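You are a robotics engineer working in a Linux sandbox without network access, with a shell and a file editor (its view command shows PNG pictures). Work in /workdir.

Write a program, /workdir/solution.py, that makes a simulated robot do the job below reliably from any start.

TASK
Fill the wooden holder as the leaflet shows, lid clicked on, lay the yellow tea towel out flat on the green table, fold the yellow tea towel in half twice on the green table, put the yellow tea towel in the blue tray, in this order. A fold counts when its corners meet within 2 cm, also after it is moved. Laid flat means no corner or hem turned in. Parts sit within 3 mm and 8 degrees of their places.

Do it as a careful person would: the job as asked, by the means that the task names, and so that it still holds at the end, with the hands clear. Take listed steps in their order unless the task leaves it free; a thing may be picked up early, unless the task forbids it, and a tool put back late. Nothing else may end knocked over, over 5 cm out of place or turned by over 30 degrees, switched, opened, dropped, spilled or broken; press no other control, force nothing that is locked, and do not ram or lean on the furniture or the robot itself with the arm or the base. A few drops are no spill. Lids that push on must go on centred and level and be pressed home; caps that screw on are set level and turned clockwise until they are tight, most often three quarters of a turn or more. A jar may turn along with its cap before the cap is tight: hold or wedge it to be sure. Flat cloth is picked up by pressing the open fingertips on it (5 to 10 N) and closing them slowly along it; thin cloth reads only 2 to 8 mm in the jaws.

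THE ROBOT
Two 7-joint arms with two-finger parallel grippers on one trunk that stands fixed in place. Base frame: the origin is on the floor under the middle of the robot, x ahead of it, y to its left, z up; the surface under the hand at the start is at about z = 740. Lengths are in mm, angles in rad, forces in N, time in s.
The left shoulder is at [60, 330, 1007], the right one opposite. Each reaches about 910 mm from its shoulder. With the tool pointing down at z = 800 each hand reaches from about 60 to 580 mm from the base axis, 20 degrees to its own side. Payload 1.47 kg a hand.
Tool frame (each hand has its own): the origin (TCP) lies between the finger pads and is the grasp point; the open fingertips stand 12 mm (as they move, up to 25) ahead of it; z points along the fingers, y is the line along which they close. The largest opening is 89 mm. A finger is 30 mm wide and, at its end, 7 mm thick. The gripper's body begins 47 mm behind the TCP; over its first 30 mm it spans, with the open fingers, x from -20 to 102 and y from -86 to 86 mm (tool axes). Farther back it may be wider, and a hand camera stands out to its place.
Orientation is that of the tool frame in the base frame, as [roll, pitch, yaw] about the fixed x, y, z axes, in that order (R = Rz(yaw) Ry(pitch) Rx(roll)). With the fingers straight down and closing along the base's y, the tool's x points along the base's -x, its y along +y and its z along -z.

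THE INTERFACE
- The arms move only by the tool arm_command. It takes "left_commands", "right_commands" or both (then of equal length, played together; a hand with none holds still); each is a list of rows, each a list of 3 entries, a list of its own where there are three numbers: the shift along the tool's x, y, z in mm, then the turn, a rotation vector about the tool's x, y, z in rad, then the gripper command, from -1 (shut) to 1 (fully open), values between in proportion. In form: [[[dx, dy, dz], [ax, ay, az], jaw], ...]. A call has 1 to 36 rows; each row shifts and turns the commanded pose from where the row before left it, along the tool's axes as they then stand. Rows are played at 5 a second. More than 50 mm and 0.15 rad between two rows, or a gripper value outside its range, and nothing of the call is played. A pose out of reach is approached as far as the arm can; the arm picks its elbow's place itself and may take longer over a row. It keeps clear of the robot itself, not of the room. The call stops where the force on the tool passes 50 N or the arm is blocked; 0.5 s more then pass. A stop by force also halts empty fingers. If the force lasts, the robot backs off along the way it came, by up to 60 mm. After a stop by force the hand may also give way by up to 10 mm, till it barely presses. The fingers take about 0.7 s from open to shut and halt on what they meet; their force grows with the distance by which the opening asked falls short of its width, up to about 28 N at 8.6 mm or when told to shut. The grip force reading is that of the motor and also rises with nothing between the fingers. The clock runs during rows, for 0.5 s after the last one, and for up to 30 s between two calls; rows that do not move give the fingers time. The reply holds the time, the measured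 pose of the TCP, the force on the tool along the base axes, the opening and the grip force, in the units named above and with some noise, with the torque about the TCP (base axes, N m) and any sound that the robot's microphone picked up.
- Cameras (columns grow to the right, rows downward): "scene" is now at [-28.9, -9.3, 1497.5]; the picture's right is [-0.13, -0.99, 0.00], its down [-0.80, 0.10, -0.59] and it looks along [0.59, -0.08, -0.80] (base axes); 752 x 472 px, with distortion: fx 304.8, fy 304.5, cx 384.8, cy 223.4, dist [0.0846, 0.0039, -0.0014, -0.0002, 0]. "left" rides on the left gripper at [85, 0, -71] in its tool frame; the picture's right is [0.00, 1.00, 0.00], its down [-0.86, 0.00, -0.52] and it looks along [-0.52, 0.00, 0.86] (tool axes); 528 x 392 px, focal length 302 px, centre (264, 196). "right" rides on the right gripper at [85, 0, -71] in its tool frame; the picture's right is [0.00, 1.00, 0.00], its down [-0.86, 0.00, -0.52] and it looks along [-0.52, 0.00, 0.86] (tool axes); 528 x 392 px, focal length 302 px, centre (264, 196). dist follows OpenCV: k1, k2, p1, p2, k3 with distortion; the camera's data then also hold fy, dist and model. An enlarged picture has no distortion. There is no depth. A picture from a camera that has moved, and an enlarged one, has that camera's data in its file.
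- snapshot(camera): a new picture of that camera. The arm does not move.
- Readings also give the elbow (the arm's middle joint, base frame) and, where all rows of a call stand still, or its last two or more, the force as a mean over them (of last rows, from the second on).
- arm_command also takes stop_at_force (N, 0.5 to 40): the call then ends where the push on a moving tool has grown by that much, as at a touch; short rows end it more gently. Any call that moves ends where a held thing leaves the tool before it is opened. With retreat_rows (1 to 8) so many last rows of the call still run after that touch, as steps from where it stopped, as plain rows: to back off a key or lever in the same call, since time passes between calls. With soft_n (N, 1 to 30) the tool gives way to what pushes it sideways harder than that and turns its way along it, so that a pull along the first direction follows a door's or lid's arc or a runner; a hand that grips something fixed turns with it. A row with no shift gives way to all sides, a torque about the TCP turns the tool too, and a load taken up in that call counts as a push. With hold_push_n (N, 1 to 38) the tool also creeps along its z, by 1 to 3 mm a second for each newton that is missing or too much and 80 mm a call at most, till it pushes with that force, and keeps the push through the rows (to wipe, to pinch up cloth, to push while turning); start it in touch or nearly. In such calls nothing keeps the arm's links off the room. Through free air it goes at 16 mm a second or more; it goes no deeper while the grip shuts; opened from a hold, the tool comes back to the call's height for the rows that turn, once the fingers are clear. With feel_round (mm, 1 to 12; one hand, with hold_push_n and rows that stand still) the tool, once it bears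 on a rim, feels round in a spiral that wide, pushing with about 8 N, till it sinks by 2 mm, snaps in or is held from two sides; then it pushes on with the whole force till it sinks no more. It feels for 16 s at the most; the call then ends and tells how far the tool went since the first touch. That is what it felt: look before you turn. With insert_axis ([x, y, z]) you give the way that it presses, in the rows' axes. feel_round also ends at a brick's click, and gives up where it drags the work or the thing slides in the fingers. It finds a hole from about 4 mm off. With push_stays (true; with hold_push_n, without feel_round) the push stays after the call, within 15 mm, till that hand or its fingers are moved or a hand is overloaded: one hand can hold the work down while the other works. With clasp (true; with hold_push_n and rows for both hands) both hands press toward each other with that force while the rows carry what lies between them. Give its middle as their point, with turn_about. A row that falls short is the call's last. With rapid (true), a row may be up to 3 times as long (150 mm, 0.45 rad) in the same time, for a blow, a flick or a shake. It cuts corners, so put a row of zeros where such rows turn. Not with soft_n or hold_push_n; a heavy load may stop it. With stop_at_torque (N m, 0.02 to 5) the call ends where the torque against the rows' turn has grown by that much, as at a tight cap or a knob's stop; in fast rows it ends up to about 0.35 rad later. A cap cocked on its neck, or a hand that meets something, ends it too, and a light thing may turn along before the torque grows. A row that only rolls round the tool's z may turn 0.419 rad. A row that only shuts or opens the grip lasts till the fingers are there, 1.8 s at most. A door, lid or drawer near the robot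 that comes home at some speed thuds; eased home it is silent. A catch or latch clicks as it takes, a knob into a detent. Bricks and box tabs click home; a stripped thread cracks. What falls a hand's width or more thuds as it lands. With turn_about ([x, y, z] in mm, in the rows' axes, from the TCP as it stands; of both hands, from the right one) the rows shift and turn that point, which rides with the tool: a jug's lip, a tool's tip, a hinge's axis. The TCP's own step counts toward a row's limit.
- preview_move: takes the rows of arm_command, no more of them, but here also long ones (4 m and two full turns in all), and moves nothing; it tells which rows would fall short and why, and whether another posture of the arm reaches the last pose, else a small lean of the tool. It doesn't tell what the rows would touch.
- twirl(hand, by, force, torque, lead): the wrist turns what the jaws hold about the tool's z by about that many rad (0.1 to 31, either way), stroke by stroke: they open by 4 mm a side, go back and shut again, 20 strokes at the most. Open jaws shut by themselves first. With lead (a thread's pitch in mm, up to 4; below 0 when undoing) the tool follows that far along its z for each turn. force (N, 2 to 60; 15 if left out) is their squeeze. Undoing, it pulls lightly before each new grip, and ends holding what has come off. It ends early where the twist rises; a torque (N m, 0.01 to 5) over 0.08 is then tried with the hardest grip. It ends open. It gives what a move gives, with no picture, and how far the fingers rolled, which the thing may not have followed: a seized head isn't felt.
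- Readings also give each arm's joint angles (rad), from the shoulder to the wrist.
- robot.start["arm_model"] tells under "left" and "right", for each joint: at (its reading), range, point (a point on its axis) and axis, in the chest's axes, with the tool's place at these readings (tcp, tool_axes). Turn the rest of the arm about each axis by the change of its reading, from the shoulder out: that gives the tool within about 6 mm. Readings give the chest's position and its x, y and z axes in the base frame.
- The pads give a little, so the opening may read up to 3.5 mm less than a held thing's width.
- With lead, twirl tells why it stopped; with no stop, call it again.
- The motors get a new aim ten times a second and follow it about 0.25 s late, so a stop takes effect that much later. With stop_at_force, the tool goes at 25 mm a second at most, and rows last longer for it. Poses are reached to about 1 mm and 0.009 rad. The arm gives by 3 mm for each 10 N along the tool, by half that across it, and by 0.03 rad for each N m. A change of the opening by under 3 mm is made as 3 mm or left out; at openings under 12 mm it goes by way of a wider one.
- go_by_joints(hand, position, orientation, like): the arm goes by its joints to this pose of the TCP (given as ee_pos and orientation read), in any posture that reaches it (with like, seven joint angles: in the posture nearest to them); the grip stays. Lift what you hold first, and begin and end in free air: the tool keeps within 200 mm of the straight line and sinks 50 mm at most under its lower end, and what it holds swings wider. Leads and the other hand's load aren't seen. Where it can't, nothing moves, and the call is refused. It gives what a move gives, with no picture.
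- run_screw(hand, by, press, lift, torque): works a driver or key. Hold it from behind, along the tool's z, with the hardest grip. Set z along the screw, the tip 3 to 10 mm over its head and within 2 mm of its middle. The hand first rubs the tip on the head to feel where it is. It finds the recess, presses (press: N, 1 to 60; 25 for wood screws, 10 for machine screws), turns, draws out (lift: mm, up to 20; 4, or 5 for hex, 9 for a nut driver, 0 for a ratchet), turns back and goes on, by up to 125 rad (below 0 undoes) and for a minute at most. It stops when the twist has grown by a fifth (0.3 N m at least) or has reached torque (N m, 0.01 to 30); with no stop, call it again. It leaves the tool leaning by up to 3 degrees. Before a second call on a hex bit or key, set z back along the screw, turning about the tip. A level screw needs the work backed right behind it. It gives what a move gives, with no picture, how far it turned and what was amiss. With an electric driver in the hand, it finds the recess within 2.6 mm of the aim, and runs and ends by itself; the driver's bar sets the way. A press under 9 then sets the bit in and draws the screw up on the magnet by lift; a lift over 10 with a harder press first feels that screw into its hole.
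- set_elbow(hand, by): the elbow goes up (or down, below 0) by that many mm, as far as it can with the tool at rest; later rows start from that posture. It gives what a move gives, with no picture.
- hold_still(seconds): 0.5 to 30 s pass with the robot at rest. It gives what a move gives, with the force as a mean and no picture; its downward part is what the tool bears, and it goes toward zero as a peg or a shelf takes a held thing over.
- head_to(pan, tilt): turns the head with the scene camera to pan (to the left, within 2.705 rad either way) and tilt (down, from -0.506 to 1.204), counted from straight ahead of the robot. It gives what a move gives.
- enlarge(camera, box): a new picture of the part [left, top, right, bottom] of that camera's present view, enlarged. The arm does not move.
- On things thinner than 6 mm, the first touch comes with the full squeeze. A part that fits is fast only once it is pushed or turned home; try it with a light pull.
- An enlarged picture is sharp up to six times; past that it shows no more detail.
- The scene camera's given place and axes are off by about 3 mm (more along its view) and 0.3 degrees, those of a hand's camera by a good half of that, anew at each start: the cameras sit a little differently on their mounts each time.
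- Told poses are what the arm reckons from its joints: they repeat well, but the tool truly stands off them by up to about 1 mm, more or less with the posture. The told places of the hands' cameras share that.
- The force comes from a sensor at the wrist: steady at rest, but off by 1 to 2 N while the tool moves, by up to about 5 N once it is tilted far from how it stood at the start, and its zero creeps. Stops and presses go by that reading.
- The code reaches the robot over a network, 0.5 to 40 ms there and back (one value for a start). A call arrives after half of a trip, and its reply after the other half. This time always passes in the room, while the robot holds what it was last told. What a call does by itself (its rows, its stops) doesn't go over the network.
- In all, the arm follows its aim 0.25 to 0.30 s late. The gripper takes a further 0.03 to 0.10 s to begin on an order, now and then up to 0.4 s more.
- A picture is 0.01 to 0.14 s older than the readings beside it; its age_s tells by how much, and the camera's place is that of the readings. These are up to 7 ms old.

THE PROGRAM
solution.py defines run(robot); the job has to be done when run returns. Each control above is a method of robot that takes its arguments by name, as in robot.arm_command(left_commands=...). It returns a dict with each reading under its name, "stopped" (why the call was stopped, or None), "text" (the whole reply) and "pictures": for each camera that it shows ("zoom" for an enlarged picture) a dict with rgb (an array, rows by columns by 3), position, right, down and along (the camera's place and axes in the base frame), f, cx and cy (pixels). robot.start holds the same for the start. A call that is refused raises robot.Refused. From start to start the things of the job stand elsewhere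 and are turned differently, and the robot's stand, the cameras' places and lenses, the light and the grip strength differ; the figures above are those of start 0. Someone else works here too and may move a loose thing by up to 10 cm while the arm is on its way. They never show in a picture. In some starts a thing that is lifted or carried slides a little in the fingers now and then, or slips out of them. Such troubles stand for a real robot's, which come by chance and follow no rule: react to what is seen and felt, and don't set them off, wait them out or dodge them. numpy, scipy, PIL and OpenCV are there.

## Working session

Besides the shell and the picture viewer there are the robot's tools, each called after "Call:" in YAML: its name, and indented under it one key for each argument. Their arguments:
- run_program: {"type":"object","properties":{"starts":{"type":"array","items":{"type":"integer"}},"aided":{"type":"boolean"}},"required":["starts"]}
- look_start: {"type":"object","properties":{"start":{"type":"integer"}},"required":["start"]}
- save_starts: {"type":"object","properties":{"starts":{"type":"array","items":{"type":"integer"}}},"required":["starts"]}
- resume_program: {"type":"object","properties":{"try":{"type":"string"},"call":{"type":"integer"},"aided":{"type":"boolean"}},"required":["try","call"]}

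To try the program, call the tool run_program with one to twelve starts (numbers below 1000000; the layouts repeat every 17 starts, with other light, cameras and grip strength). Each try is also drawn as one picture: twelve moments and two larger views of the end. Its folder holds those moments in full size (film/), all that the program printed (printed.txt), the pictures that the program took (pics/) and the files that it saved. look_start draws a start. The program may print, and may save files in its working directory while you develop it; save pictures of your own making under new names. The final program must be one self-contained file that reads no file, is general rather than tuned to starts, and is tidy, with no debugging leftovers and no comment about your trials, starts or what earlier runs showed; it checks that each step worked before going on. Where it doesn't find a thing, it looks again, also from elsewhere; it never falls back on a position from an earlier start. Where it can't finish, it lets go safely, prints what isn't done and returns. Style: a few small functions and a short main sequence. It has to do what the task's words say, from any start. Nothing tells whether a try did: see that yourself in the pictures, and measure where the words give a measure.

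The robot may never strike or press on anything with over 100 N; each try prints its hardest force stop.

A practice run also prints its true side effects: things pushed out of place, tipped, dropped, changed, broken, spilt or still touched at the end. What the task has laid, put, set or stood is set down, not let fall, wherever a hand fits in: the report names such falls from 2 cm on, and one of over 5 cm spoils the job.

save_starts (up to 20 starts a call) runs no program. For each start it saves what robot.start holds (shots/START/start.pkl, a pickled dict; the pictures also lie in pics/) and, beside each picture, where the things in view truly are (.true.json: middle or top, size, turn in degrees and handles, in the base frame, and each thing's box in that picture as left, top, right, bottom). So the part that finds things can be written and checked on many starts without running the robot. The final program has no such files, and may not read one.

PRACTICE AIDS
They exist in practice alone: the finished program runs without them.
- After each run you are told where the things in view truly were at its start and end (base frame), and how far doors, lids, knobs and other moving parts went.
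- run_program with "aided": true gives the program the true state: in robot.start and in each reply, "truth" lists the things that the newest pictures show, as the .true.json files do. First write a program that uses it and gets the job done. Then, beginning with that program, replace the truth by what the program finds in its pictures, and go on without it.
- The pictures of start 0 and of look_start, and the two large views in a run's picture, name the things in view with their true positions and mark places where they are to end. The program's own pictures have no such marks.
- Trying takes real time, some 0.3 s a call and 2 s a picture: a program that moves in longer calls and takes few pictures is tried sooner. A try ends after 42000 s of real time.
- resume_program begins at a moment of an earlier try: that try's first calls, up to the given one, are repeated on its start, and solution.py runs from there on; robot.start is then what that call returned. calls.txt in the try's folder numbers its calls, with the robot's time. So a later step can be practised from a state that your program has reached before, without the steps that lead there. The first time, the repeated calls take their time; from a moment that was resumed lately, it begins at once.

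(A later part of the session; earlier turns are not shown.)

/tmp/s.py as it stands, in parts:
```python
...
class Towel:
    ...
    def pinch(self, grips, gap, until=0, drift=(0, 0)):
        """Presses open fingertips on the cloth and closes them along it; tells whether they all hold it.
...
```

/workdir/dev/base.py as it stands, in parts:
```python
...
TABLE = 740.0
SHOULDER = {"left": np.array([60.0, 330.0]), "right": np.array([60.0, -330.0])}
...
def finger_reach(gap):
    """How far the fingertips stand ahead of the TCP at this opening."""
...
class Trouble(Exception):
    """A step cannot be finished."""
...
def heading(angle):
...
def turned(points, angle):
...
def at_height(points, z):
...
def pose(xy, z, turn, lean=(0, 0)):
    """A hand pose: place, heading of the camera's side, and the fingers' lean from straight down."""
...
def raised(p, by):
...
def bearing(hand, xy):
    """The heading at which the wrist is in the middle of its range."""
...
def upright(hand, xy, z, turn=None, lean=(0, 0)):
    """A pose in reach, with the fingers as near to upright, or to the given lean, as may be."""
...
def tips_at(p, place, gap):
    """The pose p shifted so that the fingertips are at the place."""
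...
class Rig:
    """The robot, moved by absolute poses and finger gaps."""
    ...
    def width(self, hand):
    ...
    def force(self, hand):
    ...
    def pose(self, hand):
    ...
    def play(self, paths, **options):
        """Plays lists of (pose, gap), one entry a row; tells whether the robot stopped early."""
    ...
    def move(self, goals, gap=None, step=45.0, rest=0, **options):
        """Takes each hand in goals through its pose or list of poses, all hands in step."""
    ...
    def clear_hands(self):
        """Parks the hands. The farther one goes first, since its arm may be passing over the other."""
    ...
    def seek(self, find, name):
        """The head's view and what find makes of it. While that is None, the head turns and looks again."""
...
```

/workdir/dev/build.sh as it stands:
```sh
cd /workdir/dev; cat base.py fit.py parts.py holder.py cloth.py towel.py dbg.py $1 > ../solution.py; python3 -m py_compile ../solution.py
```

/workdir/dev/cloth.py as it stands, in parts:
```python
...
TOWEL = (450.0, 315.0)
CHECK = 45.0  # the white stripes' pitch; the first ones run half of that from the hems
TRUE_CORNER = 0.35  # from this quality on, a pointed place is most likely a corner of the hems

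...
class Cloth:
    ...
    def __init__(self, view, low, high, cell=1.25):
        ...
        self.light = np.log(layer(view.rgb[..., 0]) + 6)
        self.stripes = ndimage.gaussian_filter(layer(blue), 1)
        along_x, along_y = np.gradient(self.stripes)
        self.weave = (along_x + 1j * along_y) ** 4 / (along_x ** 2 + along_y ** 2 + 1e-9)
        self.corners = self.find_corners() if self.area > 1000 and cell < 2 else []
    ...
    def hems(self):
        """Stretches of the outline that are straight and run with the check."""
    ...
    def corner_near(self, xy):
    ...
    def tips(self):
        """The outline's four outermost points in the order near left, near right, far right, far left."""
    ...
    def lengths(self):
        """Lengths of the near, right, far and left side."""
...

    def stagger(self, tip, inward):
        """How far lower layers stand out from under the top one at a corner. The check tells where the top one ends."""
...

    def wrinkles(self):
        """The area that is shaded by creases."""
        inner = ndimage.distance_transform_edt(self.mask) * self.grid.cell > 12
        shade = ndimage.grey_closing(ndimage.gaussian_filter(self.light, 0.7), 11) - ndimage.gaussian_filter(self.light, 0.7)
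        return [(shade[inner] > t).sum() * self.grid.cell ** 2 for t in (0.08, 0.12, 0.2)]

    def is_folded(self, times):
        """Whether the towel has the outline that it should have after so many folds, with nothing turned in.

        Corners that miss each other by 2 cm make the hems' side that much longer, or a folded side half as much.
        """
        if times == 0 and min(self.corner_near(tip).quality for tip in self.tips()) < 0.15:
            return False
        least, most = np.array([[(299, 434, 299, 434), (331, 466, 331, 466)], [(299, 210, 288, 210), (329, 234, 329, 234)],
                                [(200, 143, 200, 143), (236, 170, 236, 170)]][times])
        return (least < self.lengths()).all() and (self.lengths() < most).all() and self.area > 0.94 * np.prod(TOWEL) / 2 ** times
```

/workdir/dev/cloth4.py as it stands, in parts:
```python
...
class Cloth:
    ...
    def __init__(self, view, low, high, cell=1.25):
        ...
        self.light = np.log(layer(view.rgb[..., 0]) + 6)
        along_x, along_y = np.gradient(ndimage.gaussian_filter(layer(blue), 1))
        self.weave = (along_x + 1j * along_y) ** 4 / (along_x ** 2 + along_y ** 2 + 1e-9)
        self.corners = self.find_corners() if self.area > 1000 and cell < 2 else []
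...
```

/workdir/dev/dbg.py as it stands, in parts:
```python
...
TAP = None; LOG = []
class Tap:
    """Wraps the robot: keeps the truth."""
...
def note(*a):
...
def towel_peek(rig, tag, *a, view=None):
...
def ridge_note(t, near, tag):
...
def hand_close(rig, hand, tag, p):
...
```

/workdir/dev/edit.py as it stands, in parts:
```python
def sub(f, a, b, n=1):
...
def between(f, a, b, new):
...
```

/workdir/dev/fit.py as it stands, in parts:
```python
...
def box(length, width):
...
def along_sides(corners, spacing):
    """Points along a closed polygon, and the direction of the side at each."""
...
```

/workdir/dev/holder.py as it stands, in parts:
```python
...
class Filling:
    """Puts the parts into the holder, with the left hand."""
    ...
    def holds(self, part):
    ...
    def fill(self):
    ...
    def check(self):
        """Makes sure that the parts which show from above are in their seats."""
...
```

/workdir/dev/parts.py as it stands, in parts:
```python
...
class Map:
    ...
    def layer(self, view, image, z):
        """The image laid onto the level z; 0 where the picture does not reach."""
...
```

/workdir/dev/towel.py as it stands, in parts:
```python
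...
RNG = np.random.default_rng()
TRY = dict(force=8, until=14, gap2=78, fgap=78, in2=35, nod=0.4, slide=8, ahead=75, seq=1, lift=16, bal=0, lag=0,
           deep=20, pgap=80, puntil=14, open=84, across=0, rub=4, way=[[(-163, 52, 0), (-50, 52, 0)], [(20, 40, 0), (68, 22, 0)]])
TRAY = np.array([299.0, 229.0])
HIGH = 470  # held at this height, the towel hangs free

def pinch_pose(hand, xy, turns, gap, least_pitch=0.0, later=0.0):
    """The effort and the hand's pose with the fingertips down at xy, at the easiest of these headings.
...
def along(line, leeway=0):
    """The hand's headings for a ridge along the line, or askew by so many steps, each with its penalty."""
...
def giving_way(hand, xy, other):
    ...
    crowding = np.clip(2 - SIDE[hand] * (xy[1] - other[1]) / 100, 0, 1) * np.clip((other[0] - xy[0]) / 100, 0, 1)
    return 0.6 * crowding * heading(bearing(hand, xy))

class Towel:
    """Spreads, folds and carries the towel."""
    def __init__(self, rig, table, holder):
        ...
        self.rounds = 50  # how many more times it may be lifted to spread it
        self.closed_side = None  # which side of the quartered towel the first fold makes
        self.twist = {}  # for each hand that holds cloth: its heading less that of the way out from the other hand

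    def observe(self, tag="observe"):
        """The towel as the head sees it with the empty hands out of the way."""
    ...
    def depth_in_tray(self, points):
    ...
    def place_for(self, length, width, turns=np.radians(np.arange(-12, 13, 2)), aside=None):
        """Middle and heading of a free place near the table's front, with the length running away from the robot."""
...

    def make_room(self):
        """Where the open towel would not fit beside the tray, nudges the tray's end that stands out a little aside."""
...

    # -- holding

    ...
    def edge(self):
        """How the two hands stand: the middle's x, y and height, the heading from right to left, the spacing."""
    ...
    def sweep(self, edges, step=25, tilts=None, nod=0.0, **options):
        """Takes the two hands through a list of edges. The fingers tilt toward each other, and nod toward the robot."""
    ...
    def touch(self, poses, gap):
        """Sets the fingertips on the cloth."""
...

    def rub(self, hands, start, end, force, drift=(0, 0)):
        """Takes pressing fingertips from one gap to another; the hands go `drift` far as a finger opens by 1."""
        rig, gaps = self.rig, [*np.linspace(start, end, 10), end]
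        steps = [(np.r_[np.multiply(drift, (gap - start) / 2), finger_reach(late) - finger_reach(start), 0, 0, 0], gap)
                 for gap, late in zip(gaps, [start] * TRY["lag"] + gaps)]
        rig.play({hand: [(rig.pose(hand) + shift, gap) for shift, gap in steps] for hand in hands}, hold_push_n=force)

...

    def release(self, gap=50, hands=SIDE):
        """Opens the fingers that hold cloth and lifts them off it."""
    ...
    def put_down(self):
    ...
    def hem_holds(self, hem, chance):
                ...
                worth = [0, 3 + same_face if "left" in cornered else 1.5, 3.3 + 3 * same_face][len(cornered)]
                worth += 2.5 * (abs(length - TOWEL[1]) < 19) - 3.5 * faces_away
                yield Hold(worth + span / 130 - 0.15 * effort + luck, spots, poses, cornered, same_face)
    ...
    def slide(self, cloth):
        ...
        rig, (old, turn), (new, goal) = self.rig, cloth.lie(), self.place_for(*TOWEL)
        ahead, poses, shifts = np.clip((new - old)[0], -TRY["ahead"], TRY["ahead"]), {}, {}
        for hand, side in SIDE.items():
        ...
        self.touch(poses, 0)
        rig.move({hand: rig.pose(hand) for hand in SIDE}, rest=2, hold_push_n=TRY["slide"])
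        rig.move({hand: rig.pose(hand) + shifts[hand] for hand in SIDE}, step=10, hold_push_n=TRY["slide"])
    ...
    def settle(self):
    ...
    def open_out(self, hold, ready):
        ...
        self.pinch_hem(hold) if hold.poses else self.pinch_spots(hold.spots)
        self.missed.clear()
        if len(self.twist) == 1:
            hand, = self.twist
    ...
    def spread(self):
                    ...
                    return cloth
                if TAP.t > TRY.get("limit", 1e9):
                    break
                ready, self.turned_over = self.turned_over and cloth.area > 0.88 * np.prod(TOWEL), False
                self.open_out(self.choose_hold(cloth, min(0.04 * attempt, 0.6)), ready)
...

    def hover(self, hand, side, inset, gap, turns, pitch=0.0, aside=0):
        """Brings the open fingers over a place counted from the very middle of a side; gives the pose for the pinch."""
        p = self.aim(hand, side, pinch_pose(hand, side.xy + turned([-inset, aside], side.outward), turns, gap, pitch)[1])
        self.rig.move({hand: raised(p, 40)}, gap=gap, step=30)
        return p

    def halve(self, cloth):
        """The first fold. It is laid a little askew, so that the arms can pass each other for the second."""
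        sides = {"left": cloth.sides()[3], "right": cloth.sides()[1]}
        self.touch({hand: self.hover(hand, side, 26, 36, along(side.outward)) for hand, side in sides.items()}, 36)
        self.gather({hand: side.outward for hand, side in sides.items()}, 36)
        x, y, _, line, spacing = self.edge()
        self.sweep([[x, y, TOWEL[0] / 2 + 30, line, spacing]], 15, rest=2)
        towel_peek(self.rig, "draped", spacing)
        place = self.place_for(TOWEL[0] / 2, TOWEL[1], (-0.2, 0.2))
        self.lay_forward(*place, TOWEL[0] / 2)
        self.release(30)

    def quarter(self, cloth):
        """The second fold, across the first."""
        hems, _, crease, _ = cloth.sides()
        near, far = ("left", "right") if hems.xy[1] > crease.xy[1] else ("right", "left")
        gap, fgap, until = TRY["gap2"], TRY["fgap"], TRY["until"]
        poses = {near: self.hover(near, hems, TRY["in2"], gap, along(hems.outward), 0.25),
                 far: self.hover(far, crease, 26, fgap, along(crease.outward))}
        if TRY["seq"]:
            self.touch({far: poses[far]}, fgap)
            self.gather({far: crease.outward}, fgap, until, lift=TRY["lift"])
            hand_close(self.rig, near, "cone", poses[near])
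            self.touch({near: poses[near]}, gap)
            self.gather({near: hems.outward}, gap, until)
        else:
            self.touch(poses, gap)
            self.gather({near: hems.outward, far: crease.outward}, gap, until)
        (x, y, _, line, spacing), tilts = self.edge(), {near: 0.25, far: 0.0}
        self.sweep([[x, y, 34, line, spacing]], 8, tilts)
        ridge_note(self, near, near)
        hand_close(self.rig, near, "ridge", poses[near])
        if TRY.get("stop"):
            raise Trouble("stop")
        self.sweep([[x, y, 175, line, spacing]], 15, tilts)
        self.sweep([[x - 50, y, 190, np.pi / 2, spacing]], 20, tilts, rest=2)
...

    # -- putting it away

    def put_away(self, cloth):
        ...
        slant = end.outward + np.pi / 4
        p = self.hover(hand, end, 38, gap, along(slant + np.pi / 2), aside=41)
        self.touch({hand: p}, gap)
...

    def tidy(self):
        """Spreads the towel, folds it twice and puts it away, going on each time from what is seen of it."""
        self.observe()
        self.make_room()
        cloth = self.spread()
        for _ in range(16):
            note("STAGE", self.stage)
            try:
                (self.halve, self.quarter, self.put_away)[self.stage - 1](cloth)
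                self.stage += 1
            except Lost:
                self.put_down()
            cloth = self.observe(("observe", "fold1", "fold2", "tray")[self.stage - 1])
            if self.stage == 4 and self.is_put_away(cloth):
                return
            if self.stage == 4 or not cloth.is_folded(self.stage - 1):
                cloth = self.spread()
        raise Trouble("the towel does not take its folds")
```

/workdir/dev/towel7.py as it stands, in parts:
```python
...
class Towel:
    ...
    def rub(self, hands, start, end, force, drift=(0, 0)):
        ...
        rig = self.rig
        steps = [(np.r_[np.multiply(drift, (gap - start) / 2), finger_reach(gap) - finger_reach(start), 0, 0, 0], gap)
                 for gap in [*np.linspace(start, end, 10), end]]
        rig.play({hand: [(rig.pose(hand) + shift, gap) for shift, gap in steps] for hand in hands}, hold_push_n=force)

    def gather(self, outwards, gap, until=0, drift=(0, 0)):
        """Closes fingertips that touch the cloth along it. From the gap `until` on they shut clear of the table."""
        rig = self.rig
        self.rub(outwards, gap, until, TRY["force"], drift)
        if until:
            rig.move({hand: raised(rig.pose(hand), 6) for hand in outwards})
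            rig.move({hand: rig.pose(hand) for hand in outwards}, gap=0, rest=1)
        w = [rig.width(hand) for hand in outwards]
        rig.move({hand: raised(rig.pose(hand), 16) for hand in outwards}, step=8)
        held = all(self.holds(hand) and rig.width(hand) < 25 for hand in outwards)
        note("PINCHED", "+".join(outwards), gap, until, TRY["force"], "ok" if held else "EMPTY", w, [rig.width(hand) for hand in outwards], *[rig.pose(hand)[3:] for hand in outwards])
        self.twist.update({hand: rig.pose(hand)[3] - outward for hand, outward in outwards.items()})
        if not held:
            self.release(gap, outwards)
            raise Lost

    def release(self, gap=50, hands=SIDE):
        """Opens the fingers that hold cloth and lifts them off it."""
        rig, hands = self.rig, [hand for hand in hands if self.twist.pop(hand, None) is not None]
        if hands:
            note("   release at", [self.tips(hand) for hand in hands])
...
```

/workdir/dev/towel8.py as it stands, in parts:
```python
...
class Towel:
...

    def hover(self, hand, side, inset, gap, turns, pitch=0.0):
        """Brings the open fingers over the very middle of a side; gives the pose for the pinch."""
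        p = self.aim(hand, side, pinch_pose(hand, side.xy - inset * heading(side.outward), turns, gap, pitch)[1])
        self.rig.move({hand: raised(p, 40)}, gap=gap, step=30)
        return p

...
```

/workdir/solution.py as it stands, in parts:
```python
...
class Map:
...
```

```bash
cd /workdir/dev; python3 - <<'EOF'
from edit import *
f='cloth.py'
sub(f,'''CHECK = 45.0  # the white stripes' pitch; the first ones run half of that from the hems
''','')
sub(f,'''        self.stripes = ndimage.gaussian_filter(layer(blue), 1)
        along_x, along_y = np.gradient(self.stripes)
''','''        along_x, along_y = np.gradient(ndimage.gaussian_filter(layer(blue), 1))
''')
between(f,'    def stagger(',None,'''    def wrinkles(self):
        """The area that is shaded by creases."""
        inner, light = ndimage.distance_transform_edt(self.mask) * self.grid.cell > 12, ndimage.gaussian_filter(self.light, 0.7)
        return ((ndimage.grey_closing(light, 11) - light)[inner] > 0.08).sum() * self.grid.cell ** 2

    def is_folded(self, times):
        """Whether the towel looks as it should after so many folds: its size, neat corners where the hems meet, no creases.

        Corners that miss each other by 2 cm make the hems' side that much longer, or a folded side half as much.
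        """
        least, most, corners, quality = [((299, 434, 299, 434), (331, 466, 331, 466), 4, 0.15),
                                         ((299, 210, 288, 210), (329, 234, 329, 234), 2, 0.4),
                                         ((200, 138, 200, 138), (236, 172, 236, 172), 1, 0.33)][times]
        sized = (least < self.lengths()).all() and (self.lengths() < most).all()
        neat = all(self.corner_near(tip).quality > quality for tip in self.tips()[:corners])
        note("folded?", times, sized, [round(float(self.corner_near(tip).quality), 2) for tip in self.tips()], self.wrinkles())
        return sized and neat and self.area > 0.94 * np.prod(TOWEL) / 2 ** times and (times == 0 or self.wrinkles() < 100)
''')
f='towel.py'
between(f,'TRY = dict(','TRAY =','TRY = dict()\n')
sub(f,'''    return 0.6 * crowding * heading(bearing(hand, xy))''','''    room = np.clip((np.linalg.norm(xy - SHOULDER[hand]) - 265) / 247, 0, 1)  # the wrist cannot come nearer to the shoulder
    return min(0.6 * crowding, np.arcsin(room)) * heading(bearing(hand, xy))''')
sub(f,'''        self.closed_side = None  # which side of the quartered towel the first fold makes
''','''        self.creased = False  # whether its far side is a fold, which looks like a hem
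        self.may_nudge = False  # the tray is nudged once at most, and not while the heaped towel may be caught on it
''')
between(f,'    def make_room','    # -- holding','''    def is_cramped(self):
        """Whether the open towel would not fit beside the tray."""
        place, slant = self.place_for(*TOWEL)
        return self.depth_in_tray(along_sides(place + turned(box(*TOWEL), slant), 10)[0]).max() > -20

    def nudge_tray(self):
        """Pushes the tray's end that stands out a few centimetres aside."""
        rig, hand, (middle, turn) = self.rig, "right", self.tray
        lever = np.clip(350 * turn, -100, 100)
        start, end = middle + turned([[lever, -78], [lever, -134 - 0.15 * abs(lever)]], turn)
        p = tips_at(upright(hand, end, TABLE + 60, turn), at_height(start, TABLE + 14), 0)
        rig.move({hand: [raised(p, 120), raised(p, 30)]}, gap=0, rest=1)
        if not rig.move({hand: p}, step=8, stop_at_force=4):
            rig.move({hand: p + np.r_[end - start, 0, 0, 0, 0]}, step=6, stop_at_force=15)
            self.nudged = True
        note("NUDGED", self.tray, rig.pose(hand) - p, rig.force(hand))

''')
sub(f,'''        self.may_nudge = False  # the tray is nudged once at most, and not while the heaped towel may be caught on it
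''','''        self.nudged = False  # whether the tray has been pushed aside, which is done once at most
''')
between(f,'''        steps = [(np.r_[np.multiply(drift''','''        rig.play({hand: [(rig.pose(hand) + shift''','''        steps = [(np.r_[np.multiply(drift, (gap - start) / 2), finger_reach(gap) - finger_reach(start), 0, 0, 0], gap)
                 for gap in gaps]
''')
between(f,'    def rub(','    def release(','''    def gather(self, outwards, gap, until=0, drift=(0, 0)):
        """Closes fingertips that touch the cloth along it, while the hands go `drift` far for each step of a finger.

        From the gap `until` on, the fingers shut clear of the table.
        """
        rig = self.rig
        steps = [(np.r_[np.multiply(drift, (now - gap) / 2), finger_reach(now) - finger_reach(gap), 0, 0, 0], now)
                 for now in [*np.linspace(gap, until, 10), until]]
        rig.play({hand: [(rig.pose(hand) + shift, now) for shift, now in steps] for hand in outwards}, hold_push_n=PRESS)
        if until:
            rig.move({hand: raised(rig.pose(hand), 6) for hand in outwards})
            rig.move({hand: rig.pose(hand) for hand in outwards}, gap=0, rest=1)
        rig.move({hand: raised(rig.pose(hand), 16) for hand in outwards}, step=8)
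        self.twist.update({hand: rig.pose(hand)[3] - outward for hand, outward in outwards.items()})
        note("PINCHED", "+".join(outwards), gap, until, PRESS, "ok" if all(map(self.holds, outwards)) else "EMPTY", [rig.width(hand) for hand in outwards], *[rig.pose(hand)[3:] for hand in outwards])
        if not all(self.holds(hand) and rig.width(hand) < 25 for hand in outwards):
            self.release(gap, outwards)
            raise Lost

''')
sub(f,'HIGH = 470','PRESS = 8  # the force with which fingertips bear on the cloth\nHIGH = 470')
sub(f,'-TRY["ahead"], TRY["ahead"]','-75, 75'); sub(f,'TRY["slide"]','PRESS',2)
sub(f,'- 3.5 * faces_away','- (9 if self.creased else 3.5) * faces_away')
sub(f,'''        self.missed.clear()
''','''        self.missed, self.creased = [], False
''')
sub(f,'''                if TAP.t > TRY.get("limit", 1e9):
                    break
''','''                if attempt and not self.nudged and self.is_cramped():
                    self.nudge_tray()
                    cloth = self.settle()
                if TAP.t > TRY.get("limit", 1e9): break
''')
between(f,'    def halve(','    # -- putting it away','''    def halve(self, cloth):
        """The first fold. It is laid a little askew, so that the arms can pass each other for the second.

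        The crease runs a trace off square, since the second fold draws the upper layer's left corner in.
        """
        sides = {"left": cloth.sides()[3], "right": cloth.sides()[1]}
        self.touch({hand: self.hover(hand, side, (26, 1.5), 36, along(side.outward)) for hand, side in sides.items()}, 36)
        self.gather({hand: side.outward for hand, side in sides.items()}, 36)
        x, y, _, line, spacing = self.edge()
        self.sweep([[x, y, TOWEL[0] / 2 + 30, line, spacing]], 15, rest=2)
        towel_peek(self.rig, "draped", spacing)
        self.lay_forward(*self.place_for(TOWEL[0] / 2, TOWEL[1], [-0.2]), TOWEL[0] / 2)
        self.release(30)

    def quarter(self, cloth):
        """The second fold, across the first. Its crease is pinched up first, which raises both layers for the hems' pinch."""
        (hems, _, crease, _), gap, tilts = cloth.sides(), 78, {"left": 0.25, "right": 0.0}
        poses = {"left": self.hover("left", hems, (35, 0), gap, along(hems.outward), tilts["left"]),
                 "right": self.hover("right", crease, (26, 0), gap, along(crease.outward))}
        for hand, side in [("right", crease), ("left", hems)]:
            self.touch({hand: poses[hand]}, gap)
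            self.gather({hand: side.outward}, gap, 14)
            hand_close(self.rig, "left", "cone " + hand, poses["left"])
        x, y, _, line, spacing = self.edge()
        self.sweep([[x, y, 34, line, spacing]], 8, tilts)
        ridge_note(self, "left", "left")
        self.sweep([[x, y, 175, line, spacing]], 15, tilts)
        self.sweep([[x - 50, y, 190, np.pi / 2, spacing]], 20, tilts, rest=2)
        towel_peek(self.rig, "draped", spacing)
        place = self.place_for(TOWEL[1] / 2 + 40, TOWEL[0] / 2, [0], self.tray[0][1] + 310)
        self.lay_forward(*place, TOWEL[1] / 2, tilts, 0.4)
        towel_peek(self.rig, "folded", spacing, self.rig.width("left"), self.rig.width("right"))
        self.release(30)

''')
sub(f,'''    def hover(self, hand, side, inset, gap, turns, pitch=0.0, aside=0):
        """Brings the open fingers over a place counted from the very middle of a side; gives the pose for the pinch."""
        p = self.aim(hand, side, pinch_pose(hand, side.xy + turned([-inset, aside], side.outward), turns, gap, pitch)[1])
''','''    def hover(self, hand, side, inset, gap, turns, pitch=0.0):
        """Brings the open fingers over a place so far in from and along a side's middle; gives the pose for the pinch."""
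        xy = side.xy + turned([-inset[0], inset[1]], side.outward)
        p = self.aim(hand, side, pinch_pose(hand, xy, turns, gap, pitch)[1])
''')
sub(f,'self.hover(hand, end, 38, gap, along(slant + np.pi / 2), aside=41)','self.hover(hand, end, (38, 41), gap, along(slant + np.pi / 2))')
between(f,'    def tidy(',None,'''    def tidy(self):
        """Spreads the towel, folds it twice and puts it away, going on each time from what is seen of it."""
        cloth = self.spread()
        for _ in range(24):
            note("STAGE", self.stage)
            try:
                (self.halve, self.quarter, self.put_away)[self.stage - 1](cloth)
                self.stage += 1
            except Lost:
                self.put_down()
            cloth, self.creased = self.observe(("observe", "fold1", "fold2", "tray")[self.stage - 1]), True
            if self.stage == 4 and self.is_put_away(cloth):
                return
            if self.stage == 4 or not cloth.is_folded(self.stage - 1):
                cloth = self.spread()
        raise Trouble("the towel does not take its folds")
''')
open('main.py','w').write('''

# ---------------------------------------------------------------- the job

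STEPS = ["fill the holder", "lay the towel out flat", "fold it once", "fold it again", "put it in the tray"]


def run(robot):
    robot = Tap(robot)
    rig, towel = Rig(robot), None
    try:
        rig.clear_hands()
        filling = Filling(rig, rig.seek(find_table, "green table")[1])
        filling.fill()
        note("PART1 DONE real", time.time() - robot.t0, "scene error", rig.scene_error, "holder", filling.holder)
        rig.clear_hands()
        towel = Towel(rig, rig.seek(find_table, "green table")[1], filling.holder)
        TRY["limit"] = robot.t + LIMIT
        towel.tidy()
        filling.check()
        print("The holder is filled, and the towel lies folded in the tray.")
    except (Trouble, robot.Refused) as trouble:
        note("TROUBLE", trouble)
        print(f"Stopped, as {trouble}. Not done:", ", ".join(STEPS[towel.stage + 1 if towel else 0:] or STEPS[:1]))
        if towel:
            towel.put_down()
    rig.clear_hands()
    note("real", time.time() - robot.t0)
''')
EOF
echo 'cd /workdir/dev; cat base.py fit.py parts.py holder.py cloth.py towel.py dbg.py main.py > ../solution.py; echo "LIMIT = $1" >> ../solution.py; python3 -m py_compile ../solution.py' > full.sh; sh full.sh 1400; grep -n "TRY" towel.py; cat mock.py | head -60; python3 -m pyflakes ../solution.py 2>&1 | head
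```

```text
6:TRY = dict()
468:                if TAP.t > TRY.get("limit", 1e9): break
"""Kinematic stand-in that only catches exceptions."""
import os, sys, pickle, numpy as np
from scipy.spatial.transform import Rotation as R
os.makedirs('/tmp/mock',exist_ok=True); os.chdir('/tmp/mock')
for f in ('notes.txt','log.pkl'):
    if os.path.exists(f): os.remove(f)
exec(open('/workdir/solution.py').read())
def loadlog(run):
    out=[]
    with open(f'/workdir/runs/{run}/log.pkl','rb') as f:
        while True:
            try: out.append(pickle.load(f))
            except EOFError: return out
class Mock:
    Refused=Exception
    def __init__(s,pics):
        s.st=pickle.load(open('/workdir/shots/8/start.pkl','rb')); s.st['stopped']=None; s.st['text']=''; s.start=dict(s.st); s.pics=pics; s.k=0
    def pic(s):
        d=s.pics[min(s.k,len(s.pics)-1)]
        p=dict(rgb=d['rgb'],position=d['eye'],right=d['axes'][0],down=d['axes'][1],along=d['axes'][2],f=d['focal'][0],cx=d['centre'][0]+.5,cy=d['centre'][1]+.5)
        if d['k1']: p['dist']=[d['k1']]
        return dict(s.st,pictures={k:p for k in('scene','left','right','zoom')})
    def snapshot(s,camera): return s.pic()
    def enlarge(s,camera,box): return s.pic()
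    def go_by_joints(s,hand,position,orientation,like=None):
        s.st[hand+'_ee_pos']=position; s.st[hand+'_orientation']=orientation; s.st[hand+'_joint angles']=[0]*7; s.k+=0; return dict(s.st)
    def arm_command(s,**kw):
        for h in('left','right'):
            rows=kw.get(h+'_commands')
            if not rows: continue
            assert len(rows)<=36
            if kw.get('stop_at_force')==3: rows=rows[:1]
            p=np.array(s.st[h+'_ee_pos']); r=R.from_euler('xyz',s.st[h+'_orientation'])
            for d,a,j in rows:
                assert np.linalg.norm(d)<=50 and np.linalg.norm(a)<=.15,(d,a)
                p=p+r.apply(d); r=r*R.from_rotvec(a)
            s.st[h+'_ee_pos']=p.tolist(); s.st[h+'_orientation']=r.as_euler('xyz').tolist(); s.st[h+'_grip_width']=max(2.5,(j+1)*44.5)
        return dict(s.st)
python3.13: No module named pyflakes
```

```bash
cd /workdir/dev; cat > lint.py <<'EOF'
import ast, builtins, sys, re, symtable
src=open(sys.argv[1] if sys.argv[1:] else '/workdir/solution.py').read(); top=symtable.symtable(src,'s','exec')
defined={s.get_name() for s in top.get_symbols() if s.is_assigned() or s.is_imported() or s.is_namespace()}|set(dir(builtins))
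def walk(t):
    for s in t.get_symbols():
        if s.is_global() and s.is_referenced() and s.get_name() not in defined: print('undefined',s.get_name(),'in',t.get_name())
        if t.get_type()=='function' and s.is_local() and not s.is_referenced() and not s.is_parameter() and s.get_name()!='_' and len(re.findall(r'\b'+s.get_name()+r'\b',src))<40 and not any(s.get_name() in [x.get_name() for x in c.get_symbols()] for c in t.get_children()): print('unused',s.get_name(),'in',t.get_name())
    for c in t.get_children(): walk(c)
walk(top)
tree=ast.parse(src)
names={n.name for n in ast.walk(tree) if isinstance(n,(ast.FunctionDef,ast.ClassDef))}
stored={n.attr for n in ast.walk(tree) if isinstance(n,ast.Attribute) and isinstance(n.ctx,ast.Store)}
for n in sorted(names|stored|(defined-set(dir(builtins)))):
    if len(re.findall(r'\b'+n+r'\b',src))<2 and not n.startswith('__'): print('never used',n)
for n in ast.walk(tree):
    if isinstance(n,ast.Attribute) and isinstance(n.value,ast.Name) and n.value.id=='self' and n.attr not in names|stored: print('no attr',n.attr)
EOF
python3 lint.py; grep -n "\.rub\|make_room\|closed_side\|doubtful" ../solution.py
```

```text
unused span in move
unused start in move
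unused hulls in covered
unused best_place in fit_fallen
unused edges in fit_fallen
unused leeway in fit_fallen
unused green in spot_holder
unused wood in spot_holder
unused guess in spot_holder
unused finger in finger_blinds
unused run in evenly
unused frame in tips
unused steps in gather
unused depth in loose_holds
unused pitch in hem_poses
unused later in hem_poses
unused flip in hem_poses
unused line in lay_flat
unused spacing in lay_flat
unused brink in lay_flat
never used LOG
never used os
```

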